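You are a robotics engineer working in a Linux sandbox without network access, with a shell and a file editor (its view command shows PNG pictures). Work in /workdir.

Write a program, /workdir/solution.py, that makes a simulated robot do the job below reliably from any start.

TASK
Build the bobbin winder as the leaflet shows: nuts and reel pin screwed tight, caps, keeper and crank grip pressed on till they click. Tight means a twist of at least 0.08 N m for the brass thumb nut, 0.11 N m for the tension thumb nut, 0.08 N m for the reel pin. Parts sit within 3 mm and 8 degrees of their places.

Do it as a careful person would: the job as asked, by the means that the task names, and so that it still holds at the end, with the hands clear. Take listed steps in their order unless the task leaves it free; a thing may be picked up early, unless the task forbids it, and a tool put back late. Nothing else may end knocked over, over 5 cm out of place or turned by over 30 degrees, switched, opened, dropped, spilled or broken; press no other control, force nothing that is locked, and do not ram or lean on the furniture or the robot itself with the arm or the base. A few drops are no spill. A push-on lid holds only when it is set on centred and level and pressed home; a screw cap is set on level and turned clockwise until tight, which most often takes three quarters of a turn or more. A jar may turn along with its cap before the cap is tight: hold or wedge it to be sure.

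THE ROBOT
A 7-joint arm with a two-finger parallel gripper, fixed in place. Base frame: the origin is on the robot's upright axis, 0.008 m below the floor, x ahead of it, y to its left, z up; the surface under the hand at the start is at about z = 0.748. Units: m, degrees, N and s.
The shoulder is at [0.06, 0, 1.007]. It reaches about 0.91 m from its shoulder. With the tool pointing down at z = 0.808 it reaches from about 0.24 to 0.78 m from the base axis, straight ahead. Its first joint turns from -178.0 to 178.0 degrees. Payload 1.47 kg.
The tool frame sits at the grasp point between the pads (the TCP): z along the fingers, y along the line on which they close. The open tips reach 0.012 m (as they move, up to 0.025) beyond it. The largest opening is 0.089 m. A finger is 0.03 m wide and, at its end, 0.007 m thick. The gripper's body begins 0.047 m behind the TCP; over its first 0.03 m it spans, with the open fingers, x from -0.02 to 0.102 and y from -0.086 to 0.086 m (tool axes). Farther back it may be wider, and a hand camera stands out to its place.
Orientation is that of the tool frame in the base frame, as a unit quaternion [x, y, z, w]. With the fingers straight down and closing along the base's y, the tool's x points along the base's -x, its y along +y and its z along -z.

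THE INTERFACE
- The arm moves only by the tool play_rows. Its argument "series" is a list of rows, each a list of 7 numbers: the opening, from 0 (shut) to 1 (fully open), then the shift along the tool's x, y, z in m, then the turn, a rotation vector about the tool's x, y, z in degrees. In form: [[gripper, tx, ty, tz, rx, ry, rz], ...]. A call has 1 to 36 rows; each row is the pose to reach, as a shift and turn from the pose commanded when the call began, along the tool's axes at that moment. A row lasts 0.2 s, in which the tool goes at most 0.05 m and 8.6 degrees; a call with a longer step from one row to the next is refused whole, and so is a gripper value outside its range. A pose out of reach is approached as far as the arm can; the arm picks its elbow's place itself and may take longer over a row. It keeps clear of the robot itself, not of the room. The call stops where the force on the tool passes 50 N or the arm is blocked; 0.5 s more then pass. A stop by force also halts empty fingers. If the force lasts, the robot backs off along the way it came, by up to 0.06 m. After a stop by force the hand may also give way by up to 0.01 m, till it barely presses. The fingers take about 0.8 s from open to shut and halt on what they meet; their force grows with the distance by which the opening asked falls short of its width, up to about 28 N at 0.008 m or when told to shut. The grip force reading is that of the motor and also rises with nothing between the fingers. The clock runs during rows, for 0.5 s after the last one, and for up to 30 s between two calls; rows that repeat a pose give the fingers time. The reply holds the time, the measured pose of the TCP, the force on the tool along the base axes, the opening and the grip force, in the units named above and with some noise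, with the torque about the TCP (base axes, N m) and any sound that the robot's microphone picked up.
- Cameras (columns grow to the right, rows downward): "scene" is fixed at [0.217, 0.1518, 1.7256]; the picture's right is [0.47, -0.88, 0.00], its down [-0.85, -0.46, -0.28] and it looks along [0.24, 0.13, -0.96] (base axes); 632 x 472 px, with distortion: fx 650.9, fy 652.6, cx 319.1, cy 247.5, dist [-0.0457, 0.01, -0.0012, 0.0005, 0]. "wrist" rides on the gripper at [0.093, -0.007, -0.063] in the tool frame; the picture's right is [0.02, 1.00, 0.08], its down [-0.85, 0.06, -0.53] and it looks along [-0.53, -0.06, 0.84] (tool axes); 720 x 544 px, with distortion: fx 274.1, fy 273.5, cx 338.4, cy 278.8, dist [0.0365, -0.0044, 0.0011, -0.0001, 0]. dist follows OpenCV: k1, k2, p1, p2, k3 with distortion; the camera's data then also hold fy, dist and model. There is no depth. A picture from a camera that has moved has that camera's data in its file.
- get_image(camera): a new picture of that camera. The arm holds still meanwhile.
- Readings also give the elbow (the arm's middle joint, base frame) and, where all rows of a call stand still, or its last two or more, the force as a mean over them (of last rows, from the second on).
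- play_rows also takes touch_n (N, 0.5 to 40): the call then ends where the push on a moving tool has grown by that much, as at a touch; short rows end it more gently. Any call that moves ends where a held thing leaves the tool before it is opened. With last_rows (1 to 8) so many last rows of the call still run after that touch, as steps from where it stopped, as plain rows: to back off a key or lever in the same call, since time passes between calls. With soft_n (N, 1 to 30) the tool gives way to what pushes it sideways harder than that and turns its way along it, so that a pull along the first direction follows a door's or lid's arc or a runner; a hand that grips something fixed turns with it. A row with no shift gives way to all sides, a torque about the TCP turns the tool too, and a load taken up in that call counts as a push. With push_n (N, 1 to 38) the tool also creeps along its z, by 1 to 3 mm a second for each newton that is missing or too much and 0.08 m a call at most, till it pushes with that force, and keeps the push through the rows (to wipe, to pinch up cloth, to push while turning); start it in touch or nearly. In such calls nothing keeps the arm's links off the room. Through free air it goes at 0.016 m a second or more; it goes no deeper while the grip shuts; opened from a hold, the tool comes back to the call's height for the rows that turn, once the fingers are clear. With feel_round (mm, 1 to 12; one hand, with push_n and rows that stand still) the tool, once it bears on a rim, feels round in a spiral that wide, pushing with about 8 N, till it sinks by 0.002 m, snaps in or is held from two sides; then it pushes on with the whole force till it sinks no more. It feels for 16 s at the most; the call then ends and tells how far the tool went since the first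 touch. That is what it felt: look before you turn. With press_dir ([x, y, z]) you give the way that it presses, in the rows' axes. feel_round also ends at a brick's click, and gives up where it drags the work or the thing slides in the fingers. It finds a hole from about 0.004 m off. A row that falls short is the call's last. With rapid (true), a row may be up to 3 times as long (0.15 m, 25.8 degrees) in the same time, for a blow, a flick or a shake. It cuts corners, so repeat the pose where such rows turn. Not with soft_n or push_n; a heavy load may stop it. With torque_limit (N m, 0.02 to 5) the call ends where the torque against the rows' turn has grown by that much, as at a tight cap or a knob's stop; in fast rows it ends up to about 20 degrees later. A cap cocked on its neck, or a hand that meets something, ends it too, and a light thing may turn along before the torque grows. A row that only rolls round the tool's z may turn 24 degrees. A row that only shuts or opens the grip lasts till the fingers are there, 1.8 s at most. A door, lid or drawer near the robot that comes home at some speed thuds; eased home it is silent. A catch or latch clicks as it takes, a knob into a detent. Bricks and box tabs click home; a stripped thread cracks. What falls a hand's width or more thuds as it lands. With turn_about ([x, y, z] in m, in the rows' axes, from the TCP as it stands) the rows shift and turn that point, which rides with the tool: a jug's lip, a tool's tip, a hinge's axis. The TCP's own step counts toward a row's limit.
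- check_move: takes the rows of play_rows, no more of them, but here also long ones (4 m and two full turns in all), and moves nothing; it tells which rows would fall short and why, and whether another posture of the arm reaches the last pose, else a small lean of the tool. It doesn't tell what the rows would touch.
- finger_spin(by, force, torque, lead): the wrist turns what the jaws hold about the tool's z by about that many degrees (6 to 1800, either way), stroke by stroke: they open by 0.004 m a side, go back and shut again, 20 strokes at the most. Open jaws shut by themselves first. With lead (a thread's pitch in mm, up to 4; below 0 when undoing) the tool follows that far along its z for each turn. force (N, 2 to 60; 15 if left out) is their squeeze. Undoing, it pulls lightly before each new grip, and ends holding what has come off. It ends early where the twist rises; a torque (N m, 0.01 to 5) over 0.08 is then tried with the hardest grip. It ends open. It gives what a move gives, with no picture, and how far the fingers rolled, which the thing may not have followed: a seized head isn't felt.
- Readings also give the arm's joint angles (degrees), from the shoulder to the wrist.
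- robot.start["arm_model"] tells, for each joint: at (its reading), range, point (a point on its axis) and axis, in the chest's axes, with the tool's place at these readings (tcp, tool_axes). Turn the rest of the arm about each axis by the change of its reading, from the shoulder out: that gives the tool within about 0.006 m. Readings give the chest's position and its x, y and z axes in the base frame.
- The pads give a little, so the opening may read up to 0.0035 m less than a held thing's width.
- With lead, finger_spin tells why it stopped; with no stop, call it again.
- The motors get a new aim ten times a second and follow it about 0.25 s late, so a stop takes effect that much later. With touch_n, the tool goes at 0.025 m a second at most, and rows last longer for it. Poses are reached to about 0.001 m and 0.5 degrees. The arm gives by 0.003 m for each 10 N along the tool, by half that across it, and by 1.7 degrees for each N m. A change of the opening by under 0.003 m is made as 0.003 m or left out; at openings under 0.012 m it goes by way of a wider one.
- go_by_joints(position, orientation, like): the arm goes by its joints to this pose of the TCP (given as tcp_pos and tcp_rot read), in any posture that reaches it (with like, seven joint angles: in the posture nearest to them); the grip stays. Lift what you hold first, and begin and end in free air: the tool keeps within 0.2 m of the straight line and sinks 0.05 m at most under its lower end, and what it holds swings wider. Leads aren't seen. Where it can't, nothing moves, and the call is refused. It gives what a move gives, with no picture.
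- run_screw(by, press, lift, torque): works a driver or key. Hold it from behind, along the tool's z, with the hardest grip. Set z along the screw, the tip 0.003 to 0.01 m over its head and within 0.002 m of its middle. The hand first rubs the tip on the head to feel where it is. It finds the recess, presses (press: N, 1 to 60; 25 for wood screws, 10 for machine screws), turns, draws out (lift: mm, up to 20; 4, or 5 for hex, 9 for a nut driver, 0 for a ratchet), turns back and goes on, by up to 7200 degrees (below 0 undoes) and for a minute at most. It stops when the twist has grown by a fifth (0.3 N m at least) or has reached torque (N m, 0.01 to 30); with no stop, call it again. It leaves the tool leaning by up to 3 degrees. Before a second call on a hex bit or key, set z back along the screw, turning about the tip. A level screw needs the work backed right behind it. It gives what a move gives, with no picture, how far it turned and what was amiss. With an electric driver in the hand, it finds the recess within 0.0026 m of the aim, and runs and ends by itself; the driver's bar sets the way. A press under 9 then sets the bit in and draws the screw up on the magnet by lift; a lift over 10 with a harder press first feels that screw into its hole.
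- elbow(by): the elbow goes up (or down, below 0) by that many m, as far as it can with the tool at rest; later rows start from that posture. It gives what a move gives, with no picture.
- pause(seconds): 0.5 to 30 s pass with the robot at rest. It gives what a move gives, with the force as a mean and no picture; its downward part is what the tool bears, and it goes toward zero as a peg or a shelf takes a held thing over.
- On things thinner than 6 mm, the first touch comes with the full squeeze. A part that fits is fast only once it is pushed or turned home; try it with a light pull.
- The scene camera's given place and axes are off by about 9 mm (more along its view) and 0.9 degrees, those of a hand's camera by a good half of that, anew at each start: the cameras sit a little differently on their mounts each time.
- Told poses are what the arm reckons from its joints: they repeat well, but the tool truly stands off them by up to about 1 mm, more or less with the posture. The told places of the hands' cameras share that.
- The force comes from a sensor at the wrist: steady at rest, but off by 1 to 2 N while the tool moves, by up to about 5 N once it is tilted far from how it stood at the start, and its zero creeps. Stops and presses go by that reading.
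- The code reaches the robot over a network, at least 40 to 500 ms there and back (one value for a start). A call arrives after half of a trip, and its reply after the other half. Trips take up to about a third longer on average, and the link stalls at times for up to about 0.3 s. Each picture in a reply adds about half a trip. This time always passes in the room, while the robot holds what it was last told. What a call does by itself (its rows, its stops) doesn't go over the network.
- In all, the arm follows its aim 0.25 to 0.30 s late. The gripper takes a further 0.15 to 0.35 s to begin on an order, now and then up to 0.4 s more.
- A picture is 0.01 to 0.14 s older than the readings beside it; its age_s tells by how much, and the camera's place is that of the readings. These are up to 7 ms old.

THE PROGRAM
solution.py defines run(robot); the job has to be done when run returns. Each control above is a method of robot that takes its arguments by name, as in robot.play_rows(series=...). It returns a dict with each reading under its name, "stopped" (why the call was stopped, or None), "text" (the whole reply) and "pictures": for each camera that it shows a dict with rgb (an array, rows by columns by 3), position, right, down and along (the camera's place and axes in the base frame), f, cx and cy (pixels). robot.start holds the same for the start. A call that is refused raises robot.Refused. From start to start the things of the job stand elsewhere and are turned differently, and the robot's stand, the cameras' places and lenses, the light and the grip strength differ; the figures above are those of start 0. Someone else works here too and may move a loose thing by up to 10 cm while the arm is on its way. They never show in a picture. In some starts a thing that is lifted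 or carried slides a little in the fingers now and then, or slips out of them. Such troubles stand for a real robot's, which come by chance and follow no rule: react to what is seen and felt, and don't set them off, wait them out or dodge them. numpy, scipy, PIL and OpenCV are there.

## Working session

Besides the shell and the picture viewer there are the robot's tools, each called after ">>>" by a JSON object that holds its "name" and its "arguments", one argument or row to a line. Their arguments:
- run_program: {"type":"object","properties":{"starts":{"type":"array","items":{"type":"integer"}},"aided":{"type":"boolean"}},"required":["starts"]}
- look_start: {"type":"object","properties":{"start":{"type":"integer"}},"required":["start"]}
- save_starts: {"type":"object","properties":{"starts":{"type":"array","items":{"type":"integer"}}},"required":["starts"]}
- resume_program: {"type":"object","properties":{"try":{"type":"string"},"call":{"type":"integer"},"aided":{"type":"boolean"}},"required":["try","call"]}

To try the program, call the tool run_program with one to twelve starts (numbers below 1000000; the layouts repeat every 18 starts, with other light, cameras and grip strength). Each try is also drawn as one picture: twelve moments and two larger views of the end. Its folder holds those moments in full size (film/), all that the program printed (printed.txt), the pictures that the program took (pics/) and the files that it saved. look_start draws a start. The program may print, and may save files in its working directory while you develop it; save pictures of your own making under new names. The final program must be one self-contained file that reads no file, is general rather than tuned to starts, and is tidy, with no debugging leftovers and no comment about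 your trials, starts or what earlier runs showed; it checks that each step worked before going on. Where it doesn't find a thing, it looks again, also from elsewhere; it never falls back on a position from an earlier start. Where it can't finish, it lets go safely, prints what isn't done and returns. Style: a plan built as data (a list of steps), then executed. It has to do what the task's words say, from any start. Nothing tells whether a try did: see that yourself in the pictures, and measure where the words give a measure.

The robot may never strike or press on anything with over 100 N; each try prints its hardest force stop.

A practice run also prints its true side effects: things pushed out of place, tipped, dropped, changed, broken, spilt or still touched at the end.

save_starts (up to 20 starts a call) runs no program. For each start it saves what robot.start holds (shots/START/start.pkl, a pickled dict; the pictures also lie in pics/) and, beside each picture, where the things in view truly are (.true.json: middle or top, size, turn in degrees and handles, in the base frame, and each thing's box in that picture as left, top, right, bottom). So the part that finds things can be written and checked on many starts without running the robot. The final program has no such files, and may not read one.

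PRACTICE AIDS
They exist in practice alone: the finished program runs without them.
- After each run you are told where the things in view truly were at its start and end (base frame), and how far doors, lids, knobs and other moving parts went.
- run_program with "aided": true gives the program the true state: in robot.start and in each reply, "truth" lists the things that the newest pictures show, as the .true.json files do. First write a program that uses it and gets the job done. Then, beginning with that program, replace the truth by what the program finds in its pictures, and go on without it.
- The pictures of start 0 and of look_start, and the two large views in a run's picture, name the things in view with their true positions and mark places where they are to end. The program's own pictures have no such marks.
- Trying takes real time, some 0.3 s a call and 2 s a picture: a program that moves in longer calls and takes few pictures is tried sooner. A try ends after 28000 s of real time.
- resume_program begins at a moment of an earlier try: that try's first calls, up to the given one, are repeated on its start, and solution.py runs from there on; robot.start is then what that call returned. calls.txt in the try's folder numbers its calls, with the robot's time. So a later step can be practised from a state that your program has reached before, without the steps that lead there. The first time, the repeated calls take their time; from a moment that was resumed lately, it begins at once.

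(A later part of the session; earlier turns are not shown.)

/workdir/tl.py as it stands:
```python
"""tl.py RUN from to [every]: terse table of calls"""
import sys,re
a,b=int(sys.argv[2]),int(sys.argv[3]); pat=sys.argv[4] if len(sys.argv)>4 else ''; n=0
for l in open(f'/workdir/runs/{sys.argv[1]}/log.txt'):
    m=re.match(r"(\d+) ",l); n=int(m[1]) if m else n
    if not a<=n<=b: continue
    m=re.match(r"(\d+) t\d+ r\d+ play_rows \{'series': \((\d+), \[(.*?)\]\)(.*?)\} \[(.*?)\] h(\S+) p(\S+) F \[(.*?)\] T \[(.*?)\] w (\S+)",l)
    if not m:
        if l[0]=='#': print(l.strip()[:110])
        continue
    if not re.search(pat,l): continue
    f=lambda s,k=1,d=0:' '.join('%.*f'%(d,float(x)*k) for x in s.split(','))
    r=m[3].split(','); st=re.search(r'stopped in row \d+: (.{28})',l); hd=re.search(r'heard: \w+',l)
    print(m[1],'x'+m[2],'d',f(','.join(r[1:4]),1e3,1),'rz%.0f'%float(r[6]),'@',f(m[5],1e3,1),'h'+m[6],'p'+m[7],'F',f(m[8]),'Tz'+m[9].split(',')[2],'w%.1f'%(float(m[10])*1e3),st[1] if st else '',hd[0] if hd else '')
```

```bash
cd /workdir && wc -l src/*.py && cat src/l_job.py
```

```text
    58 src/a_head.py
    69 src/b_kin.py
   137 src/c_view.py
   247 src/d_shape.py
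   112 src/e_base.py
    88 src/f_table.py
   345 src/g_find.py
   125 src/h_arm.py
   159 src/i_space.py
   273 src/j_bench.py
   140 src/k_grasp.py
   542 src/l_job.py
    16 src/m_run.py
  2311 total


# A part goes on a post: its foot passes the entry height and ends at the seat (nominal mm over the plate).
Step = namedtuple("Step", "part post entry seat finish twist", defaults=("set", 0.0))
STEPS = [
    Step("spacer collar", "wheel post", 37, 0),
    Step("spacer collar", "idler post", 30.3, 0),
    Step("spacer collar", "spindle post", 16.8, 0),
    Step("spindle pulley", "spindle post", 16.8, 7.7),
    Step("hand wheel", "wheel post", 37, 7.7),
    Step("idler wheel", "idler post", 30.3, 7.7),
    Step("brass thumb nut", "wheel post", 37, 28.3, "screw", 0.08),
    Step("idler cap", "idler post", 30.3, 21.6, "press"),
    Step("crank grip", "crank pin", 33.7, 18.0, "press"),
    Step("bobbin", "spindle post", 39.7, 19.5),
    Step("bobbin keeper", "spindle post", 39.7, 31.3, "press"),
    Step("tension disc", "tension post", 35.5, 7.7),
    Step("tension disc", "tension post", 35.5, 10.7),
    Step("tension spring", "tension post", 35.5, 13.7),
    Step("tension thumb nut", "tension post", 35.5, 26.3, "screw", 0.11),
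    Step("reel pin", "reel boss", 7.7, 1.2, "screw", 0.08),
    Step("felt washer", "reel boss", 77.2, 17.5),
    Step("thread reel", "reel boss", 77.2, 21.5),
    Step("reel cap", "reel boss", 77.2, 68.8, "press"),
]
# The reach at which the upper arm stands upright, so that the shoulder can turn while the hand stays where it is.
UPRIGHT_REACH = 0.505
# How far a thread leads in one turn, in mm.
LEAD = 0.9


class Job:
    """Carries out the steps."""

    def __init__(self, robot):
        self.arm = Arm(robot)
        self.bench = Bench(self.arm)
        self.sought, self.hold, self.last_seen, self.crank, self.setbacks = None, None, None, 0.0, 0
        self.near_post, self.base_moved, self.doubted, self.fumbled = False, False, False, []

    def prepare(self):
        self.bench.find_base()
        self.bench.feel_plate()
        self.stand_back()
        self.bench.missing = [step.part for step in STEPS] + ["pin holder"]
        self.bench.search()

    def local(self, step, height):
        if step.post == "crank pin":
            return POSTS["wheel post"] + CRANK_THROW * level(self.crank) + height * UP
        return POSTS[step.post] + height * UP

    def target(self, step, height=None):
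        base = self.bench.base
        return Body(step.part, base.place(self.local(step, step.seat if height is None else height)), UP, base.scale)

    def travel(self, space, pose):
        """Goes to a pose, low over the table if a part is held and over everything if not."""
        self.arm.lift_elbow()
        if self.hold:
            self.arm.follow(space.route(pose, 0.0, bounds(self.hold)))
        else:
            self.arm.follow(space.route(pose, space.table + HIGH * (apart(pose[0], self.arm.tcp) > 0.03)))

    def go_up(self):
        """Lifts the empty hand over all the parts, and unwinds the shoulder if that has wound round."""
        arm, space = self.arm, self.bench.space()
        arm.rise(space.table + HIGH)
        if abs(arm.joints[0] - bearing(arm.tcp)) > 120:
            poses = [(UPRIGHT_REACH * level(way) + (space.table + HIGH + 0.06) * UP, facing(way + swing))
                     for way in bearing(self.bench.base.top) + np.array([0, -15, 15]) for swing in (70, 120, 180, 240, 290)]
            pose = space.pick_of(poses, finger_boxes(arm.width), least=0.03)
            if pose:
                self.travel(space, pose)
                arm.lift_elbow()
                arm.swing_to(pose[0], heading_and_pitch(pose[1])[0])
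                arm.robot.say("unwound", arm.joints)

    def reach(self, pose, opening):
        """Sets the empty fingers to an opening, high above everything, and goes to a pose."""
        self.go_up()
        self.arm.grip(opening)
        self.travel(self.bench.space(), pose)

    def stand_back(self):
        """Lifts the empty hand clear of everything and opens it, so that the camera sees between the fingers."""
        arm, space = self.arm, self.bench.space()
        self.go_up()
        inward, heading = (self.bench.base.top - arm.tcp) * [1, 1, 0], heading_and_pitch(arm.tool)[0]
        poses = [arm.pose] + [(np.r_[(arm.tcp + share * inward)[:2], space.table + HIGH], facing(heading + swing))
                              for share in (0.25, 0.5, 0.75, 1) for swing in (0, 40, -40, 90, -90)]
        first = space.allows(poses, finger_boxes(FULL_WIDTH), 0.008).argmax()
        if first:
            self.travel(space, poses[first])
        arm.grip(FULL_WIDTH)

    def locate(self, name):
        bench = self.bench
        for near in [self.last_seen] * (self.last_seen is not None) + [None, None]:
            if any(body.name == name for body in bench.loose) and (name not in bench.missing or near is None):
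                break
            self.stand_back()
            bench.search(near)
        self.last_seen = None
        bodies = [body for body in bench.loose if body.name == name]
        if not bodies:
            bench.in_vain = []
            raise Trouble(f"the {name} was not found")
        self.sought = min(bodies, key=lambda body: body.tilt + apart(body.foot, bench.base.top))
        self.last_seen = self.sought.middle
        return self.sought

    def grips(self, body):
        return abs(self.arm.width - grip_width(body) + 0.5 * MM) < 2.5 * MM

    def seize(self, body, p, R):
        """Slides the fingers round a part till they are in that pose, and shuts them on it."""
        arm = self.arm
        arm.creep(p - 0.010 * R[:, 2], R, step=0.003)
        if arm.stopped or not arm.creep(p, R) and np.linalg.norm(p - arm.tcp) > 1.5 * MM:
            raise Trouble(f"the fingers met something on their way to the {body.name}")
        hold, opening = squared(body.within(*arm.pose)), arm.opening
        if body.hull()[:, 2].max() < self.bench.ground(body.middle) + 0.005:
            arm.creep(p - 0.003 * UP, R, 2, MM)  # Round a flat part the finger tips have to touch down.
        arm.grip(0)
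        if not self.grips(body):
            arm.grip(opening)
            raise Trouble(f"the fingers did not close on the {body.name}")
        self.hold = hold

    def shift_on_table(self, body):
        """How far a part stands from where it was thought to. One that doesn't show in the hand's shade is sought once more."""
        view = self.bench.look()
        view.shade = 0.7
        score, seen = slide([view], body, NUDGES)
        shift = fit_body([view], seen, np.eye(3)[:2] * MM).foot - body.foot
        self.arm.robot.say("seen %.2f" % score, shift[:2] * 1e3)
        self.doubted = score < 0.1 and not self.doubted
        if self.doubted:
            raise Trouble(f"the {body.name} is no longer where it was")
        return shift * ramp(np.linalg.norm(shift), -0.5 * MM, 1.5 * MM) * (score > 0.1)

    def ways_to_take(self, body, tilt=0):
        """Grasps of a part, the best first, but those like one that has just failed last."""
        ways = itertools.islice(grasps(self.bench.space(body), body, tilt), 60)
        if not self.fumbled:
            return ways
        return sorted(ways, key=lambda grasp: sum(np.linalg.norm(grasp.pose[1] - R) < 0.5 for R in self.fumbled))

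    def take(self, body, grasp):
        """Looks at the part once more, and picks it up."""
        arm, bench = self.arm, self.bench
        self.reach(hover(grasp), grip_width(body) + grasp.slack)
        bench.lose(body)
        arm.robot.say("take", body.name, 0, "[] hold", grasp.hold.foot * 1e3, np.round(heading_and_pitch(grasp.pose[1])))
        shift = self.shift_on_table(body)
        self.fumbled.append(grasp.pose[1])
        self.seize(body.posed(body.middle + shift), grasp.pose[0] + shift, grasp.pose[1])
        self.fumbled.pop()
        self.near_post, self.sought, bench.in_vain = False, None, []
        if body.name in HOLDERS and not self.setbacks:
            bench.pedestals.append(Body("pin holder", np.r_[body.foot[:2], bench.ground(body.foot) + MM], UP, body.scale))
        arm.rise(arm.tcp[2] + LIFT)
        self.check_hold()

    def check_hold(self):
        if not self.grips(self.hold):
            raise Trouble(f"the {self.hold.name} slipped from the fingers")

    def resting_place(self, hold, tilt, near, ignored=None):
        """A pose in which to set a held part down with that tilt, and how it will then lie; None if there is none."""
        space, fingers = self.bench.space(ignored), fingers_round(hold)
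        exact, pitch = pitch_for(hold, tilt), best_pitch(hold, tilt)
        if not can_rest(hold, tilt):
            return None
        for spot in self.bench.free_spots(near, hold.height / 2 if tilt else hold.radius, hold.name == "crank grip" and not tilt):
            poses = []
            for heading in range(0, 360, 20):
                R = facing(heading, pitch)
                turned = hold.moved(0, R)
                poses.append((spot - np.r_[turned.middle[:2], turned.hull()[:, 2].min()], R))
            fine = space.allows(poses, fingers, 0.005) & space.allows([(p + LIFT * UP, R) for p, R in poses], fingers)
            poses = list(itertools.compress(poses, fine))
            while poses:
                pose = space.pick_of(poses, fingers)
                if self.hold and not space.route((pose[0] + LIFT * UP, pose[1]), 0.0, bounds(hold)):
                    break
                axis = UP if tilt == 0 else facing(heading_and_pitch(pose[1])[0], exact) @ hold.axis
                body = hold.posed(spot + (hold.height / 2 if tilt == 0 else hold.radius) * UP, axis)
                if tilt == 0 or next(grasps(space, body), None):
                    return pose, body
                poses = [other for other in poses if other is not pose]
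        return None

    def set_down(self, pose, body):
        arm, (p, R) = self.arm, pose
        self.travel(self.bench.space(), (p + LIFT * UP, R))
        arm.creep(p - LIFT * UP, R, 3)
        arm.grip(grip_width(body) + SLACK)
        self.hold, self.last_seen = None, body.middle
        arm.rise(arm.tcp[2] + body.height + 0.015)

    def rearrange(self, body):
        """Sets a part that can't go straight to its post down upright in the open, or at least lying handily."""
        for tilt in (0, 90) if body.tilt > 45 else (0,):
            tried = []
            for grasp in self.ways_to_take(body, tilt):
                if all(np.linalg.norm(grasp.hold.at(-15) - hold.at(-15)) > 2 * MM for hold in tried):
                    tried.append(grasp.hold)
                    rest = self.resting_place(grasp.hold, tilt, body.middle, body)
                    if rest:
                        self.take(body, grasp)
                        return self.set_down(*rest)
        self.drag(body)

    def drag(self, body):
        """Draws a part that the fingers can't get round toward the open, with their shut tips on its top."""
        arm, poses = self.arm, way_to_drag(self.bench.space(body), body)
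        if not poses:
            raise Trouble(f"the hand can't get at the {body.name}")
        p, R = poses[0]
        self.reach((p + 0.015 * UP, R), 0)
        if arm.creep(p - 0.004 * UP, R, 2.5, MM):
            raise Trouble(f"the {body.name} is no longer where it was")
        arm.bear_down([(arm.tcp + further - p, R) for further, _ in poses], 3)
        self.bench.lose(body)

    def pose_on_post(self, step, hold, heading=None):
        """The pose in which the held part is on its seat; None if the hand can't be there."""
        space, target, fingers = self.bench.space(), self.target(step), fingers_round(hold, 0.007)
        headings = self.bench.base.yaw + np.arange(0, 360, 10) if heading is None else [heading]
        poses = [(target.foot - R @ hold.foot, R) for R in (facing(way, pitch_for(hold)) for way in headings)]
        above = (step.entry - step.seat + 16) * MM * UP
        fine = space.allows(poses, fingers, 0.0) & space.allows([(p + above, R) for p, R in poses], fingers)
        costs = np.abs(np.sin(np.radians(np.subtract(headings, self.bench.base.yaw))))
        if step.finish == "screw":
            costs = -np.cumprod([np.roll(fine, k) for k in range(16)], 0).sum(0) / 8
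        return space.pick_of(list(itertools.compress(poses, fine)), fingers, costs[fine], 0.0) if fine.any() else None

    def fetch(self, step):
        """Gets the step's part into the hand so that it can go on its post; gives the hand's heading there, if that matters."""
        bench = self.bench
        for _ in range(5):
            body = self.locate(step.part)
            if body.tilt == 0:
                wheel = step.part == "hand wheel"
                swing = bench.base.yaw - bench.crank_heading(self.views_of_wheel(body), body) if wheel else None
                for grasp in self.ways_to_take(body):
                    heading = heading_and_pitch(grasp.pose[1])[0] + swing if wheel else None
                    if self.pose_on_post(step, grasp.hold, heading):
                        self.take(body, grasp)
                        return heading
            self.rearrange(body)
        raise Trouble(f"the {step.part} could not be stood up")

    def views_of_wheel(self, wheel):
        return self.bench.views_round(wheel.at(15), 0.12, self.bench.stands[0].heading + np.array([-70, 70]))

    def views_of_post(self, step):
        """Views of the step's place from both sides of the base."""
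        bench = self.bench
        self.stand_back()
        for _ in range(2):
            views = bench.views_round(self.target(step).middle, 0.12, bench.base.yaw + np.array([-90, 90]))
            if bench.follow_base(views):
                return views
            bench.find_base_again()
        raise Trouble("the base can't be made out")

    def note_crank(self, views, name="crank pin"):
        bench = self.bench
        others = [body for body in bench.assembly() if body.name != "crank pin"]
        wheel = next(body for body in others if body.name == "hand wheel")
        self.crank = wrap(bench.crank_heading([view.past(others) for view in views], wheel, name) - bench.base.yaw)
        self.arm.robot.say("crank", self.crank)
        pin = POSTS["wheel post"] + CRANK_THROW * level(self.crank) + 17.7 * UP
        bench.built = [entry for entry in bench.built if entry[0] != "crank pin"] + [("crank pin", pin)]

    def set_crank(self, step):
        """Turns the crank by its grip till it points at the idler, as on the leaflet."""
        for tries_left in (2, 1, 0):
            self.note_crank(self.views_of_post(step), step.part)
            if abs(self.crank) < 3 or not tries_left or not self.take_on_post(step, 0):
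                return
            p, R = self.arm.pose
            arc = np.linspace(self.crank, 0, int(abs(self.crank) / 5) + 2)[1:]
            self.arm.play([(p + CRANK_THROW * MM * (level(angle) - level(self.crank)) @ turn(UP, -self.bench.base.yaw), R)
                           for angle in arc], touch_n=6)
            self.let_go_on_post(step)

    def above_seat(self, step):
        """How far the held part is above its seat, in nominal mm."""
        return (self.hold.moved(*self.arm.pose).foot - self.target(step).foot)[2] / (MM * self.hold.scale)

    def bring(self, step, heading):
        """Brings the held part to just above its post."""
        arm, bench = self.arm, self.bench
        pose = self.pose_on_post(step, self.hold, heading)
        if not pose:
            raise Trouble(f"the hand can't bring the {step.part} to its post")
        R = pose[1]
        self.travel(bench.space(), (self.target(step, step.entry + 14).foot - R @ self.hold.foot, R))
        view = bench.look()
        if not bench.follow_base([view.past([self.hold.moved(*arm.pose)])]):
            self.base_moved = True
            raise Trouble("the base is no longer where it was")
        arm.robot.say("inhand [0 0]")
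        arm.creep(self.target(step, step.entry + 6).foot - R @ self.hold.foot, R)

    def lower(self, step):
        """Lowers the held part down its post as far as it goes lightly, feeling round wherever it catches."""
        arm = self.arm
        R = facing(heading_and_pitch(arm.tool)[0], pitch_for(self.hold))
        threaded = {"set": step.entry - step.seat - 3.5, "screw": step.entry - step.seat + 4, "press": 3.7 + self.setbacks / 3}[step.finish]
        goal = self.target(step, step.seat - (0.5 if step.finish == "set" else 3)).foot - R @ self.hold.foot
        for tries_left in (3, 2, 1, 0):
            arm.creep(goal, R)
            self.check_hold()
            if self.above_seat(step) < (2 if step.finish == "set" else threaded) or not tries_left:
                break
            arm.robot.say("caught", self.above_seat(step))
            arm.feel_round(2 if self.above_seat(step) < threaded else 4)
            if apart(self.hold.moved(*arm.pose).foot, self.target(step).foot) > (3.5 + self.setbacks / 3) * MM:
                raise Trouble(f"the {step.part} slid off its post")
            goal = np.r_[arm.tcp[:2], goal[2]]
        if self.above_seat(step) > threaded:
            raise Trouble(f"the {step.part} did not go onto its post")

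    def let_go_on_post(self, step):
        target = self.target(step)
        if self.hold:
            self.arm.move(self.arm.tcp + 1.5 * MM * UP)
        self.arm.grip(grip_width(target) + 0.007)
        self.hold, self.last_seen = None, target.foot
        top = max(self.target(step, step.entry).foot[2], target.foot[2] + target.height + 0.004)
        self.arm.rise(top + tip_reach(self.arm.width) + 0.014)

    def press(self, step):
        """Presses a cap with the shut finger tips till it clicks."""
        arm, target, space = self.arm, self.target(step), self.bench.space()
        home = target.foot + (target.height + tip_reach(0)) * UP
        pose = space.pick_of([(home, facing(heading)) for heading in range(0, 360, 10)], finger_boxes(0))
        if not pose:
            raise Trouble(f"the hand can't get onto the {step.part}")
        arm.grip(0)
        self.travel(space, (home + 0.016 * UP, pose[1]))
        arm.creep(home - 0.003 * UP, pose[1], 4)
        rest = arm.force
        for _ in range(20):
            push, off = arm.force - rest, arm.tcp - home
            if arm.clicks and push[2] > 12 or np.linalg.norm(push) > 42 or off[2] < -0.004:
                break
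            if not arm.move(arm.tcp + (0.2 * MM * push - off) * [1, 1, 0] - (0.004 if push[2] < 25 else 0.002) * UP, step=0.002):
                break
        arm.robot.say("pressed", (arm.tcp - home) * 1e3, arm.force)
        arm.rise(home[2] + 0.018)
        arm.grip(grip_width(target) + SLACK)
        if not arm.clicks:
            raise Trouble(f"the {step.part} did not click")

    def turned(self, step, angles):
        """The hand's poses as it turns clockwise about the step's post and follows the thread down."""
        axis, (p, R) = self.target(step).foot, self.arm.pose
        if apart(p, axis) < 2 * MM:
            axis = p
        return [(axis + turn(UP, -angle) @ (p - axis) - LEAD * MM * angle / 360 * UP, turn(UP, -angle) @ R) for angle in angles]

    def stroke_on(self, part, depth):
        """The heading from which fingers that cover this much (mm) of a part can turn it furthest: its length and pose."""
        centre = part.at(part.band[2] - depth) + tip_reach(grip_width(part)) * UP
        headings = heading_and_pitch(self.arm.tool)[0] + np.arange(185, -186, -5)
        fine = self.bench.space().allows([(centre, facing(way)) for way in headings], fingers_round(part, 0.005), 0.0015)
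        runs = np.cumprod([np.r_[fine[k:], np.zeros(k)] for k in range(34)], 0).sum(0)
        first = np.argmax(runs - np.abs(np.arange(len(runs)) - 4) / 100)
        return 5.0 * (runs[first] - 1), (centre, facing(headings[first]))

    def start_thread(self, step):
        """Turns the held part onto its thread under a light push, till it resists a pull."""
        arm, fingers = self.arm, fingers_round(self.hold, 0.005)
        for _ in range(3):
            poses = self.turned(step, np.arange(0, 121 if abs(pitch_for(self.hold)) < 5 else 46, 5))
            poses = leading(poses, self.bench.space().allows(poses, fingers, 0.0)) or poses[:1]
            pull = arm.bear_down(poses, 5, 5, torque_limit=0.12)
            arm.robot.say("pull", len(poses), pull, self.above_seat(step))
            self.check_hold()
            if pull > 1.5:
                return arm.move(arm.tcp - GIVE * pull * UP)
            arm.follow([(p + 0.004 * UP, R) for p, R in poses[::-1]])
            self.lower(step)
            arm.feel_round(4)
        raise Trouble(f"the {step.part} did not take on its thread")

    def twist(self, step, stroke):
        """Grips the part and turns it by up to that stroke; gives how far it went, and whether it then bears the twist with a margin."""
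        arm = self.arm
        rest, zero, before = arm.force, arm.torque[2], heading_and_pitch(arm.tool)[0]
        arm.grip(0)
        if not self.grips(self.target(step)):
            raise Trouble(f"the {step.part} was lost while it was turned")
        centring = 0.2 * MM * (arm.force - rest) * [1, 1, 0] * (apart(arm.force, rest) > 2)
        arm.play([(p + centring, R) for p, R in self.turned(step, np.linspace(0, stroke, int(stroke / 8) + 2)[1:])], torque_limit=0.08)
        done, firm = wrap(before - heading_and_pitch(arm.tool)[0] - 90) + 90, 0
        easy = 0 if arm.stopped or arm.torque[2] - zero > 0.04 else 3
        while easy < (12 if firm else 3):
            twist = arm.torque[2] - zero
            easy, firm = (0 if twist > 0.04 else easy + 1), firm + (twist > 1.4 * step.twist)
            if twist > 1.9 * step.twist or firm > 7 and twist > 1.4 * step.twist:
                arm.robot.say("tight", twist, firm)
                return done, True
            if done > stroke - 2:
                break
            arm.play(self.turned(step, (1.5, 3)))
            done += 3
        return done, False

    def screw(self, step):
        """Turns a part down its thread, stroke by stroke, till it is tight; gives the degrees that took."""
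        self.start_thread(step)
        rise, total, unloaded = np.clip(self.above_seat(step), 0, 5.7), 0.0, []
        _, low, high = BANDS[step.part]
        self.hold = None
        while total < 4500:
            part = self.target(step, step.seat + rise)
            self.arm.grip(grip_width(part) + 0.005)
            unloaded.append(self.arm.force[2])
            stroke, pose = max((self.stroke_on(part, depth) for depth in (high - low, 4.5)), key=lambda option: option[0])
            if stroke < 20:
                raise Trouble(f"there is no room to turn the {step.part}")
            self.roll_to(pose, part)
            too_low = self.arm.force[2] > min(unloaded) + 3
            done, tight = self.twist(step, stroke)
            rise, total = max(rise - LEAD * done / 360, 0) + 1.5 * too_low, total + max(done, 20)
            if tight:
                self.arm.robot.say("total", total)
                return total
        raise Trouble(f"the {step.part} did not get tight")

    def roll_to(self, pose, part):
        """Rolls the open fingers round a part to a pose, rising over whatever is in the way."""
        arm, space, (p, R) = self.arm, self.bench.space(), pose
        arm.lift_elbow()
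        rolls = space.postures(np.array([p, arm.tcp]), np.array([R, arm.tool]))[0][:, 6]
        swings = [turn(UP, angle) @ R for angle in np.linspace(rolls[0] - rolls[1], 0, 24)]
        for rise in np.arange(0, 0.03, 0.003) + max(arm.tcp[2] - p[2] - MM, 0):
            path = [(p + rise * UP, S) for S in swings]
            if abs(heading_and_pitch(arm.tool)[1]) < 5 and space.allows(path, fingers_round(part, 0.005), 0.0008)[1:].all():
                return arm.follow([path[0], path[12], path[-1], pose])
        self.travel(self.bench.space(added=[part]), pose)

    def height_on_post(self, step, views):
        """How far (mm) above its seat the pictures show the part; None if they don't show it on its post."""
        rises = np.arange(-1, step.entry - step.seat + 1, 0.5)
        views = [view.past(self.bench.assembly()) for view in views]
        scores = agreement(views, self.target(step), lattice([0], [0], rises)) * np.where(rises < 1.6, 1.5, 1.0)
        self.arm.robot.say("onpost %.2f" % scores.max(), rises[scores.argmax()])
        return rises[scores.argmax()] if scores.max() > 0.16 else None

    def take_on_post(self, step, rise):
        """Takes hold of the step's part if it is on its post, about so far above its seat; tells whether it is."""
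        arm, part = self.arm, self.target(step, step.seat + (rise if rise and rise > 2 else 0))
        reach = tip_reach(grip_width(part)) + max(part.band[1], 1) * MM
        pose = self.pose_on_post(step, part._replace(foot=reach * UP, axis=-UP))
        if pose:
            self.reach((pose[0] + ((step.entry - step.seat + 16) * MM + part.height) * UP, pose[1]), grip_width(part) + 0.007)
            try:
                self.seize(part, part.foot + reach * UP, pose[1])
            except Trouble:
                arm.rise(self.bench.base.table + HIGH)
        return self.hold is not None

    def attempt(self, step):
        arm, bench = self.arm, self.bench
        if self.base_moved:
            self.stand_back()
            bench.find_base_again()
            self.base_moved = False
        felt = self.near_post and self.take_on_post(step, self.height_on_post(step, self.views_of_post(step)))
        if not felt:
            if step.post == "crank pin":
                self.note_crank(self.views_of_post(step))
            self.bring(step, self.fetch(step))
            arm.clicks = 0
        self.near_post = True
        self.lower(step)
        arm.robot.say("left", self.above_seat(step))
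        home = self.screw(step) > 1400 if step.finish == "screw" else self.above_seat(step) < 2 or step.finish == "press"
        self.let_go_on_post(step)
        if step.finish == "press":
            self.press(step)
        if step.post == "crank pin":
            self.set_crank(step)
        views = [bench.look()]
        rise = self.height_on_post(step, views)
        if not (home and (felt or rise is not None and rise <= 2)):
            views = self.views_of_post(step)
            rise = self.height_on_post(step, views)
            if rise is None or rise > 2:
                raise Trouble(f"the {step.part} is not seen on its seat")
        bench.missing.remove(step.part)
        bench.built.append((step.part, self.local(step, step.seat)))
        if step.part in ("hand wheel", "idler wheel"):
            self.note_crank(views)

    def free_hand(self, step):
        """Leaves whatever the hand holds on its post or sets it down, and lifts the hand clear."""
        arm = self.arm
        if self.hold and arm.holds:
            if not self.grips(self.hold):  # It has slid down, and hangs by a thinner piece.
                self.hold = self.hold.moved(0.8 * LIFT * -UP @ arm.tool, np.eye(3))
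                arm.rise(arm.tcp[2] + LIFT)
            clear = (step.entry - step.seat + 14 - self.above_seat(step)) * MM * self.near_post
            if clear <= 0 or arm.creep(arm.tcp + clear * UP, touch=4):
                rest = self.resting_place(self.hold, 0, arm.tcp) or self.resting_place(self.hold, 90, arm.tcp)
                self.near_post = False
                if rest:
                    self.set_down(*rest)
        if self.hold:
            self.hold, self.last_seen = None, arm.tcp
        if arm.holds:
            arm.grip(arm.width + 0.007)
        arm.rise(self.bench.base.table + HIGH)

    def do(self, step):
        self.sought, self.last_seen, self.near_post, self.fumbled = None, None, False, []
        for self.setbacks in range(10):
            try:
                if self.sought:
                    self.bench.lose(self.sought)
                    self.bench.in_vain.append(self.sought.middle)
                    self.sought = None
                if self.setbacks:
                    self.free_hand(step)
                return self.attempt(step)
            except MISHAPS as mishap:
                self.arm.robot.say("TROUBLE", mishap)
                print(f"{step.part}: {mishap}")
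        raise Trouble(f"the {step.part} could not be fitted")

    def withdraw(self, step):
        if self.bench.base:
            self.free_hand(step)
            self.stand_back()
```

```bash
cd /workdir && cat src/a_head.py src/h_arm.py src/m_run.py x_log.py x_run.py
```

```text
"""Builds the bobbin winder shown on the leaflet."""
import copy
import heapq
import itertools
from collections import namedtuple
from functools import cached_property, partial

import cv2
import numpy as np
from scipy import ndimage
from scipy.optimize import least_squares, linear_sum_assignment
from scipy.spatial import KDTree
from scipy.spatial.transform import Rotation as Rot

MM = 0.001
UP = np.array([0.0, 0.0, 1.0])


def unit(v):
    v = np.asarray(v, float)
    return v / np.maximum(np.linalg.norm(v, axis=-1, keepdims=True), 1e-12)


def wrap(degrees):
    return (degrees + 180.0) % 360.0 - 180.0


def bearing(v):
    return np.degrees(np.arctan2(v[1], v[0]))


def level(heading):
    """The horizontal unit vector with that heading."""
    return np.array([np.cos(np.radians(heading)), np.sin(np.radians(heading)), 0.0])


def turn(axis, degrees):
    return Rot.from_rotvec(np.asarray(axis, float) * np.radians(degrees)).as_matrix()


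def facing(heading, pitch=0.0):
    """Tool axes with the fingers down and the camera looking toward the heading; pitch swings the fingers that way."""
    return turn(UP, heading) @ turn([0, 1, 0], 180.0 - pitch)


def ramp(value, low, high):
    """0 at low, 1 at high, and level beyond them."""
    return np.clip((value - low) / (high - low), 0.0, 1.0)


def leading(items, flags):
    """The items up to the first whose flag is false."""
    return items[:int(np.cumprod(flags).sum())]


def apart(a, b):
    """The distance between points as seen from above."""
    return np.linalg.norm((np.asarray(a) - b)[..., :2], axis=-1)


# How far the arm gives to each newton of a push from below.
GIVE = 0.5 * MM


class Trouble(Exception):
    """A move or a check didn't turn out as it should."""


# What may go wrong in a step: also a reckoning that fails on pictures with nothing of use in them.
MISHAPS = (Trouble, ValueError, IndexError)


def between(start, end, step=0.03):
    """Poses from one to another, near enough to each other to be rows."""
    (p, R), (q, S) = start, end
    swing = Rot.from_matrix(R.T @ S).as_rotvec()
    count = int(max(np.linalg.norm(q - p) / step, np.degrees(np.linalg.norm(swing)) / 8.2)) + 1
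    return [(p + share * (q - p), R @ Rot.from_rotvec(share * swing).as_matrix()) for share in np.arange(1, count + 1) / count]


class Arm:
    """The robot's controls, with poses in the base frame, and its latest readings."""

    def __init__(self, robot):
        self.robot, self.chain = robot, Chain(robot.start)
        self.clicks = 0
        self.note(robot.start)
        self.opening = self.width
        self.camera = (np.array(robot.start["pictures"]["wrist"]["position"]) - self.tcp) @ self.tool

    def note(self, reply):
        self.tcp, self.tool = np.array(reply["tcp_pos"]), Rot.from_quat(reply["tcp_rot"]).as_matrix()
        self.force, self.torque = np.array(reply["ft_force"]), np.array(reply["wrist_torque"])
        self.width, self.joints = reply["gripper_width"], np.array(reply["joint angles"])
        self.stopped = reply.get("stopped")
        heard = " ".join(line for line in reply.get("text", "").splitlines() if line.startswith("heard"))
        self.clicks += "snap" in heard or "click" in heard

    def call(self, control, **arguments):
        try:
            self.note(getattr(self.robot, control)(**arguments))
        except self.robot.Refused as refusal:
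            raise Trouble(f"the robot refused a move ({refusal})")

    @property
    def pose(self):
        return self.tcp, self.tool

    def play(self, poses, **options):
        """Goes through the poses; tells whether it got to their end."""
        while poses:
            swings = Rot.from_matrix([self.tool.T @ R for _, R in poses[:36]]).as_rotvec(degrees=True)
            count = int(np.cumprod(np.linalg.norm(swings, axis=1) < 170).sum())
            series = [[min(self.opening / FULL_WIDTH, 1.0), *((p - self.tcp) @ self.tool), *swing]
                      for (p, _), swing in zip(poses, swings[:count])]
            self.call("play_rows", series=np.array(series).tolist(), **options)
            if self.stopped:
                return False
            poses = poses[count:] and between(self.pose, poses[count]) + poses[count + 1:]
        return True

    def move(self, p, R=None, step=0.02, **options):
        return self.play(between(self.pose, (p, self.tool if R is None else R), step), **options)

    def creep(self, p, R=None, touch=5, step=0.002):
        """Goes slowly till it touches something; tells whether it got there without a touch."""
        return self.move(p, R, step, touch_n=touch)

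    def through(self, waypoints):
        return [pose for start, end in zip([self.pose] + waypoints, waypoints) for pose in between(start, end)]

    def follow(self, waypoints):
        """Goes through the waypoints in free air."""
        if not waypoints:
            raise Trouble("there is no free way for the hand")
        p, R = waypoints[-1]
        if self.play(self.through(waypoints)) and np.linalg.norm(self.force) < 15:
            if np.linalg.norm(p - self.tcp) < 2 * MM or self.move(p, R) and np.linalg.norm(p - self.tcp) < 4 * MM:
                return
        raise Trouble(f"the arm stopped short ({self.stopped or 'held up or out of reach'})")

    def rise(self, height):
        """Goes straight up to that height, or as far as the arm reaches, also out of a push."""
        for _ in range(3):
            poses = between(self.pose, (np.r_[self.tcp[:2], height], self.tool), 0.012)
            poses = leading(poses, self.chain.inverse(*zip(*poses))[1] > 0)
            if self.tcp[2] < height - 2 * MM and not self.play(poses) and "left the tool" not in self.stopped:
                raise Trouble(f"the hand was stopped as it rose ({self.stopped})")

    def swing_to(self, p, heading, pitch=0.0):
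        """Goes by the joints to the nearest pose within reach, in the usual posture; for use high above the table."""
        for inward, twist in itertools.product(np.arange(0, 0.2, 0.02), (0, -20, 20)):
            place, R = p - inward * np.sign(apart(p, 0) - 0.5) * level(bearing(p)), facing(heading + twist, pitch)
            q, margin = self.chain.inverse(place, R)
            if margin[0] > 14:
                return self.call("go_by_joints", position=place.tolist(), orientation=Rot.from_matrix(R).as_quat().tolist(),
                                 like=q[0].tolist())

    def lift_elbow(self):
        q, margin = self.chain.inverse(*self.pose)
        if margin[0] > 0 and abs(wrap(q[0, 6] - self.joints[6])) > 6:
            self.call("elbow", by=0.2)

    @property
    def holds(self):
        return self.width > self.opening + 0.003

    def grip(self, opening):
        self.opening = float(np.clip(opening, 0, FULL_WIDTH))
        self.play([self.pose] * 2)

    def bear_down(self, poses, push, pull=0.0, **options):
        """Goes through the poses with a push, then eases it off or turns it into a pull; gives the pull that it then feels."""
        rest = self.force[2]
        self.play(poses, push_n=push, press_dir=(-UP @ self.tool).tolist(), **options)
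        self.move(self.tcp + GIVE * (max(self.force[2] - rest, 0) + pull) * UP, step=0.003)
        return rest - self.force[2]

    def feel_round(self, width):
        self.bear_down([self.pose] * 3, 6, feel_round=width)

    def picture(self, mount):
        return View(self.robot.get_image(camera="wrist")["pictures"]["wrist"], self.tcp, self.tool, self.width, mount)


def run(robot):
    job, steps = Job(robot), list(STEPS)
    try:
        job.prepare()
        while steps:
            job.do(steps[0])
            steps.pop(0)
        print("The bobbin winder is built.")
    except MISHAPS as mishap:
        print(f"Stopped, since {mishap}. Not fitted: {', '.join(step.part for step in steps)}.")
    try:
        job.withdraw(steps[0] if steps else STEPS[-1])
    except MISHAPS as mishap:
        print(f"The hand could not be withdrawn: {mishap}.")

import pickle, time
np.set_printoptions(precision=2,suppress=True,linewidth=200)
class Spy:
    """dev only: logs calls"""
    def __init__(s,robot): s.r=robot; s.start=robot.start; s.Refused=robot.Refused; s.o=robot.start; s.shots=[]; s.t0=time.time(); s.n=0; s.log=open('log.txt','w'); s.truth=robot.start.get('truth')
    def __getattr__(s,name):
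        def f(**k):
            s.n+=1
            o=getattr(s.r,name)(**k)
            if name=='get_image':
                pic=dict(o['pictures'][k['camera']]); pic['rgb']=cv2.imencode('.png',np.asarray(pic['rgb'],np.uint8))[1]
                s.shots.append(dict(n=s.n,pic=pic,cam=k['camera'],truth=o.get('truth'),o={k:v for k,v in s.o.items() if k in('tcp_pos','tcp_rot','gripper_width')})); s.truth=o.get('truth')
                print(s.n,'PIC',len(s.shots)-1,file=s.log)
            else:
                s.o=o
                extra=[l for l in o['text'].split('\n') if l.split(':')[0] not in s.start or l.startswith('stopped')]; extra=[l.replace('the arm took longer over some rows, to go no faster than its joints allow','') for l in extra]
                print(s.n,'t%.0f r%.0f'%(o['time_s'],time.time()-s.t0),name,{a:(b if a!='series' else (len(b),np.round(b[-1],4).tolist())) for a,b in k.items() if a not in('like','orientation','position')},o['tcp_pos'],'h%.0f p%.0f'%heading_and_pitch(Rot.from_quat(o['tcp_rot']).as_matrix()),'F',o['ft_force'],'T',o['wrist_torque'],'w',o['gripper_width'],o['grip_force'],'J%d,%d,%d'%tuple(o['joint angles'][:3]),*extra,file=s.log)
            return o
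        return f
    def say(s,*a):
        print('#',*a,file=s.log); s.log.flush()
        if a[0]=='TROUBLE' and not isinstance(a[1],Trouble):
            import traceback; traceback.print_exc(file=s.log)
    def dump(s,**k): s.log.flush(); pickle.dump(dict(shots=s.shots,**k),open('shots.pkl','wb'))
def state(b): return dict(mount=b.mount,white=b.white,base=b.base and tuple(b.base),stands=[tuple(s) for s in b.stands],loose=[tuple(s) for s in b.loose],fitted=[tuple(s) for s in b.assembly()],boards=[tuple(s) for s in b.boards],built=b.built,pedestals=[tuple(s) for s in b.pedestals],missing=b.missing)
_run=run; _do=Job.do; _prep=Job.prepare; STATES=[]; JOBS=[]
def do(job,step):
    r=job.arm.robot; r.say('STEP',step.part); STATES.append(copy.deepcopy(dict(state(job.bench),n=r.n))); return _do(job,step)
def prep(job):
    JOBS.append(job); _prep(job)
    if job.bench.missing: print('missing',job.bench.missing)
    for x in job.bench.loose: job.arm.robot.say('found',x.name,x.middle*1e3,'tilt %.0f'%x.tilt)
Job.do=do; Job.prepare=prep
def run(robot):
    robot=Spy(robot)
    try: _run(robot); JOBS[0].bench.look()
    finally: robot.dump(states=STATES,**state(JOBS[0].bench))
import os
_N=int(''.join(c for c in os.getcwd().split('start')[-1] if c.isdigit()) or 0) if 'start' in os.getcwd() else 0
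if 900<=_N<1800:
    _rng=np.random.default_rng(_N); _travel=Job.travel; _drops=set(_rng.choice(19,5,replace=False))|({15} if _N%2 else set())
    def travel(job,space,pose):
        k=len(STATES)-1
        if job.hold and k in _drops:
            _drops.discard(k); job.arm.lift_elbow(); way=space.route(pose,0.0,bounds(job.hold))
            if way:
                job.arm.follow(way[:1+int(len(way)*_rng.uniform(.25,.85))]); job.arm.grip(job.arm.width+.008); job.arm.grip(0)
                job.arm.robot.say('DROPPED',job.hold.name); raise Trouble('the held thing left the tool')
        return _travel(job,space,pose)
    Job.travel=travel
if 1800<=_N<2700:
    _rng=np.random.default_rng(_N); _travel=Job.travel; _drops=set(_rng.choice(19,5,replace=False))|({15} if _N%2 else set())
    def travel(job,space,pose):
        k=len(STATES)-1
        if job.hold and k in _drops:
            _drops.discard(k); b=job.bench
            for spot in b.free_spots(b.base.top,max(job.hold.radius,job.hold.height/2),False):
                P=[]
                for h in _rng.uniform(0,360,4):
                    R=facing(h,-60); t=job.hold.moved(0,R); P.append((spot-np.r_[t.middle[:2],min(t.hull()[:,2].min(),-.027)-.004],R))
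                P=space.pick_of(P,fingers_round(job.hold),least=.004)
                if P and space.route(P,0.0,bounds(job.hold)):
                    _travel(job,space,P); job.arm.grip(job.arm.width+.008); job.arm.rise(job.arm.tcp[2]+.05); job.arm.grip(0)
                    job.arm.robot.say('DROPPED',job.hold.name); raise Trouble('the held thing left the tool')
        return _travel(job,space,pose)
    Job.travel=travel
```

```bash
cd /workdir && grep -n "STEP felt" -A40 runs/026_start1847/printed.txt | head -5; python3 tl.py 026_start1847 900 975 | cut -c1-160 | tail -62; cat t47.py
```

```text
914 x8 d 0.5 0.0 -85.6 rz0 @ 556.3 188.6 881.2 h-174 p-0 F -0 -0 1 Tz 0.01 w23.2  
# onpost 0.93 1.5
# STEP felt washer
916 x2 d 0.0 0.0 0.0 rz0 @ 556.4 188.6 880.8 h-174 p-0 F -0 -0 1 Tz 0.01 w38.1  
917 x11 d 100.1 110.8 80.1 rz16 @ 668.1 88.8 800.6 h-190 p0 F -1 -0 1 Tz 0.02 w38.1  
# take felt washer 0 [] hold [ 0.    0.   23.83] [-190.    0.]
# seen 0.61 [-0.51  0.72]
919 x4 d -0.1 -1.2 10.3 rz-0 @ 667.7 90.3 790.6 h-190 p-0 F -1 -0 1 Tz 0.02 w38.1  
920 x6 d 0.5 0.2 10.3 rz-0 @ 668.6 90.4 780.2 h-190 p-0 F -0 -0 1 Tz 0.01 w38.1  
921 x2 d 0.0 0.0 0.0 rz0 @ 668.6 90.4 780.3 h-190 p-0 F -0 -0 1 Tz 0.01 w27.5  
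922 x3 d 0.1 -0.2 -25.0 rz0 @ 669.2 89.9 806.1 h-190 p-0 F -0 -0 1 Tz 0.01 w27.5  
923 x11 d -127.2 -78.7 -69.0 rz32 @ 556.6 188.3 874.6 h-221 p-0 F -0 -0 1 Tz 0.01 w27.5  
# inhand [0 0]
925 x4 d -0.6 0.6 7.9 rz-0 @ 555.8 189.5 866.8 h-221 p-0 F -1 -0 1 Tz 0.02 w27.5  
926 x34 d 0.5 0.8 67.9 rz0 @ 555.7 188.4 800.0 h-221 p-0 F -2 2 5 Tz 0.01 w27.5  
# left 0.5474723559779605
927 x1 d 0.0 0.0 -1.5 rz0 @ 555.7 188.4 800.0 h-221 p-0 F -2 2 2 Tz 0.01 w27.5  
928 x2 d 0.0 0.0 0.0 rz0 @ 555.3 187.9 800.6 h-221 p-0 F -1 -0 1 Tz 0.02 w36.0  
929 x7 d 0.2 0.1 -74.6 rz0 @ 555.8 188.1 875.5 h-221 p-0 F -0 -0 1 Tz 0.01 w36.0  
# onpost 1.24 0.5
# STEP thread reel
931 x2 d 0.0 0.0 0.0 rz0 @ 555.5 187.6 874.9 h-221 p-0 F -0 -0 1 Tz 0.02 w42.9  
932 x9 d -95.7 -75.6 42.9 rz-11 @ 533.6 308.2 832.5 h-210 p-0 F -0 -0 2 Tz 0.02 w42.9  
# take thread reel 0 [] hold [ 0.    0.   45.08] [-210.    0.]
# seen 0.82 [-0.68  1.16]
934 x12 d -0.8 0.0 34.3 rz-0 @ 533.4 307.9 797.5 h-210 p-0 F -0 -0 1 Tz 0.02 w42.9  
935 x5 d -0.6 -0.4 9.3 rz-0 @ 533.2 308.5 788.3 h-210 p0 F -0 -0 1 Tz 0.02 w42.9  
936 x2 d 0.0 0.0 0.0 rz0 @ 533.2 308.5 788.4 h-210 p0 F -1 -0 2 Tz 0.02 w32.0  
937 x3 d -0.1 -0.1 -25.0 rz0 @ 532.8 308.2 813.4 h-210 p0 F 0 -1 1 Tz 0.02 w32.0  
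938 x17 d -59.3 193.4 31.1 rz20 @ 385.2 169.8 782.5 h-232 p-60 F -0 -0 1 Tz 0.03 w32.0  
939 x2 d 0.0 0.0 0.0 rz0 @ 385.1 169.7 782.7 h-232 p-60 F -0 0 1 Tz 0.02 w40.3  
940 x5 d 43.2 -0.2 -25.1 rz0 @ 384.7 170.2 832.0 h-232 p-60 F -0 -0 1 Tz 0.05 w40.3  
941 x2 d 0.0 0.0 0.0 rz0 @ 385.1 170.3 832.7 h-232 p-60 F -0 -0 1 Tz 0.06 w0.0  
# DROPPED thread reel
# TROUBLE the held thing left the tool
942 x3 d 30.7 -0.1 -17.8 rz0 @ 385.1 170.9 868.3 h-232 p-60 F -0 -0 1 Tz 0.03 w0.0  
943 x2 d 0.0 0.0 0.0 rz0 @ 384.9 170.4 868.1 h-232 p-60 F -0 -0 1 Tz 0.05 w88.8  
944 x11 d -47.2 -48.9 -64.8 rz8 @ 374.2 263.2 860.1 h-240 p0 F -0 -0 1 Tz 0.02 w88.8  
946 x7 d 20.9 82.5 0.2 rz0 @ 313.0 204.3 859.7 h-240 p0 F -0 -0 1 Tz 0.02 w88.8  
948 x7 d 82.9 -21.0 -0.3 rz0 @ 372.7 142.1 860.0 h-240 p-0 F -0 -0 1 Tz 0.02 w88.8  
950 x7 d -22.7 -82.8 -0.0 rz-0 @ 433.5 203.5 859.9 h-240 p0 F -1 -0 1 Tz 0.01 w88.8  
952 x23 d 31.2 59.3 0.0 rz-165 @ 397.7 146.4 860.1 h-76 p-0 F -1 -0 1 Tz 0.02 w88.8  
953 x4 d -3.8 -4.8 53.1 rz-16 @ 394.3 141.5 807.2 h-60 p-0 F -1 -0 1 Tz 0.02 w88.8  
955 x26 d 44.0 6.8 0.4 rz165 @ 377.6 183.4 806.8 h-225 p-0 F -0 -0 1 Tz 0.02 w88.8  
957 x6 d 0.2 0.5 -61.4 rz0 @ 377.7 182.9 868.0 h-225 p-0 F -1 -0 1 Tz 0.01 w88.8  
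958 x2 d 0.0 0.0 0.0 rz0 @ 377.6 183.3 868.5 h-225 p-0 F -1 -0 1 Tz 0.01 w43.2  
959 x7 d 52.5 11.6 51.4 rz10 @ 406.6 137.1 817.1 h-236 p20 F -0 -0 1 Tz -0.01 w43.2  
# take thread reel 0 [] hold [-32.     0.    28.64] [-236.   20.]
# seen 0.53 [0.43 1.16]
961 x12 d -1.1 -0.9 34.3 rz0 @ 400.0 148.8 784.4 h-235 p20 F -0 -0 1 Tz -0.01 w43.2  
962 x5 d 0.2 0.1 9.0 rz0 @ 398.4 150.4 776.4 h-235 p20 F -1 -0 1 Tz -0.02 w43.2  
963 x2 d 0.0 0.0 0.0 rz0 @ 398.7 150.5 776.7 h-236 p20 F -0 -0 1 Tz -0.01 w32.0  
964 x3 d -8.5 0.0 -23.5 rz0 @ 398.3 150.3 801.7 h-236 p20 F -0 -0 1 Tz -0.01 w32.0  
965 x18 d 53.4 -16.4 -31.2 rz-76 @ 446.1 109.6 812.8 h-160 p-60 F -0 -0 1 Tz -0.01 w32.0  
966 x25 d -43.5 0.3 24.5 rz-0 @ 446.2 109.5 789.1 h-160 p-60 F -1 -0 1 Tz -0.08 w32.0 the force on the tool change 
967 x2 d 0.0 0.0 0.0 rz0 @ 446.2 109.5 789.1 h-160 p-60 F -1 -0 1 Tz -0.07 w42.4  
968 x6 d 54.3 -0.2 -31.8 rz0 @ 444.9 109.9 852.3 h-160 p-60 F -1 -1 1 Tz 0.01 w42.4  
969 x2 d 13.7 -0.0 -8.0 rz0 @ 445.0 109.3 867.6 h-160 p-60 F -1 -0 1 Tz -0.05 w42.4  
970 x2 d 0.0 0.0 0.0 rz0 @ 445.2 109.4 867.7 h-160 p-60 F -1 -0 1 Tz -0.03 w88.8  
971 x13 d -7.2 -56.0 3.4 rz-9 @ 425.1 162.9 860.8 h-150 p-0 F -1 -0 1 Tz 0.02 w88.8  
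973 x7 d -82.4 22.0 0.4 rz0 @ 365.6 101.6 859.6 h-150 p0 F -0 -0 1 Tz 0.03 w88.8  
975 x7 d 20.9 81.4 -0.1 rz0 @ 424.3 40.9 859.5 h-150 p0 F -1 -0 1 Tz 0.02 w88.8  
"""t47.py name run start fromcall : truth track of a part + crops"""
from dev import *
ims=[]
for a in sys.argv[1:]:
    name,n,st,n0=a.split(':'); r=Run(int(n),st); S=r.d['shots']; groups=[]
    for k,s in enumerate(S):
        if s['n']<int(n0): continue
        for t in s['truth'] or []:
            if t['name']==name:
                g=next((g for g in groups[-3:] if np.linalg.norm(np.array(t['centre'])-g[0]['centre'])<.0025 and abs(t['tilt']-g[0]['tilt'])<10),None)
                if g: g[1].append(k)
                else: groups.append((t,[k]))
    print(a); 
    for t,ks in groups[:int(os.environ.get('G',8))]:
        print('  ',S[ks[0]]['n'],S[ks[-1]]['n'],len(ks),t['centre'],t['tilt'],t['yaw'])
```

```bash
cd /workdir && ls runs | tr '\n' ' ' | cut -c1-2500; echo; ls runs/026_start1847; sed -n '/^989 /,/^993 /p' runs/026_start1847/log.txt | cut -c1-400; sed -n '/^926 /,/^929 /p' runs/026_start1847/log.txt | cut -c1-300; df -h /workdir | tail -1
```

```text
002_start0 003_start0 005_start0 005_start1 005_start2 005_start3 005_start4 005_start5 005_start6 005_start7 005_start8 006_start10 006_start11 006_start12 006_start13 006_start14 006_start15 006_start16 006_start17 006_start9 007_start0 008_start0 009_start3 010_start12 011_start12 012_start12 013_start12 014_start12 015_start12 016_start12 017_start12 018_start12 018_start14 018_start3 019_start14 020_start18 020_start19 020_start20 020_start22 020_start23 020_start24 020_start25 020_start27 020_start29 020_start31 020_start32 020_start33 021_start54 021_start56 021_start58 021_start61 021_start62 021_start64 021_start67 021_start70 022_start72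 022_start73 022_start74 022_start75 022_start77 022_start78 022_start81 022_start83 022_start85 022_start86 022_start87 022_start89 023_start72 023_start73 023_start74 023_start78 023_start81 023_start83 023_start85 023_start86 023_start87 023_start905 024_start103 024_start1035 024_start1052 024_start90 024_start91 024_start911 024_start922 024_start924 024_start933 024_start975 025_start110 025_start1803 025_start1833 025_start1845 025_start1847 025_start1854 025_start1891 025_start911 025_start924 025_start975 026_start1803 026_start1810 026_start1845 026_start1847 026_start1854 026_start1861 026_start1879 026_start1891 026_start911 026_start975 

calls.txt
film
film.png
log.txt
pics
printed.txt
shots.pkl
solution.py
989 t2107 r2844 play_rows {'series': (5, [0.0, -0.0, 0.0, 0.009, -0.2804, 0.0889, -0.0093]), 'touch_n': 5} [0.5557, 0.1882, 0.888] h-222 p0 F [-0.6, -0.7, 0.5] T [0.08, -0.1, 0.03] w 0.0328 27.9 J60,22,-44 joints allow a turn about the tool's z of: [150.0, -240.0]
990 t2114 r2874 play_rows {'series': (32, [0.0, -0.0002, -0.0001, 0.0636, 0.1223, 0.1808, -0.0005]), 'touch_n': 5} [0.5555, 0.1891, 0.8251] h-222 p-0 F [-1.0, 0.2, 0.9] T [0.08, -0.09, 0.02] w 0.0328 27.7 J57,27,-40 joints allow a turn about the tool's z of: [150.0, -240.0] stopped in row 32: the force on the tool changed by as much as was asked; the commanded pose now lies on the row's line, as f
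# left 0.1519495567909646
991 t2115 r2877 play_rows {'series': (1, [0.0, 0.0, 0.0, -0.0015, 0.0, 0.0, 0.0])} [0.5554, 0.189, 0.8254] h-222 p0 F [-2.0, 0.9, -0.3] T [0.11, -0.05, 0.02] w 0.0328 27.8 J57,27,-40 joints allow a turn about the tool's z of: [150.0, -240.0]
992 t2117 r2880 play_rows {'series': (2, [0.4477, 0.0, 0.0, 0.0, 0.0, 0.0, 0.0])} [0.5554, 0.1891, 0.8268] h-222 p0 F [-0.6, -0.6, 1.1] T [0.06, -0.09, 0.02] w 0.0397 0.1 J57,27,-40 mean force: [-1.03, -0.14, 0.62] joints allow a turn about the tool's z of: [150.0, -240.0]
993 t2118 r2881 play_rows {'series': (5, [0.4477, -0.0001, 0.0002, -0.048, 0.0, 0.0, 0.0])} [0.5554, 0.1885, 0.8745] h-222 p0 F [-0.6, -0.4, 1.0] T [0.04, -0.11, 0.02] w 0.0397 0.0 J59,22,-42 joints allow a turn about the tool's z of: [150.0, -240.0]
926 t1989 r2745 play_rows {'series': (34, [0.0, 0.0005, 0.0008, 0.0679, 0.1335, 0.0183, 0.0007]), 'touch_n': 5} [0.5557, 0.1884, 0.8] h-221 p-0 F [-2.3, 1.6, 4.7] T [0.01, -0.01, 0.01] w 0.0275 28.3 J28,24,-8 joints allow a turn about the tool's z of: [150.0, -270.0]
# left 0.5474723559779605
927 t1990 r2748 play_rows {'series': (1, [0.0, 0.0, 0.0, -0.0015, 0.0, 0.0, 0.0])} [0.5557, 0.1884, 0.8] h-221 p-0 F [-1.8, 2.0, 2.4] T [0.03, -0.04, 0.01] w 0.0275 28.1 J28,24,-8 joints allow a turn about the tool's z of: [150.0, -270.0]
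928 t1991 r2751 play_rows {'series': (2, [0.3993, 0.0, 0.0, 0.0, 0.0, 0.0, 0.0])} [0.5553, 0.1879, 0.8006] h-221 p-0 F [-0.6, -0.1, 1.2] T [0.01, -0.1, 0.02] w 0.036 0.2 J28,24,-8 mean force: [-0.83, 0.58, 1.6] joints allow a turn about the tool's z of: [150.0, -270.0]
929 t1993 r2752 play_rows {'series': (7, [0.3993, 0.0002, 0.0001, -0.0746, 0.0, 0.0, 0.0])} [0.5558, 0.1881, 0.8755] h-221 p-0 F [-0.4, -0.2, 1.2] T [0.01, -0.07, 0.01] w 0.036 0.0 J29,17,-9 joints allow a turn about the tool's z of: [120.0, -240.0]
/dev/vda        252G   14G   68G  17% /
```

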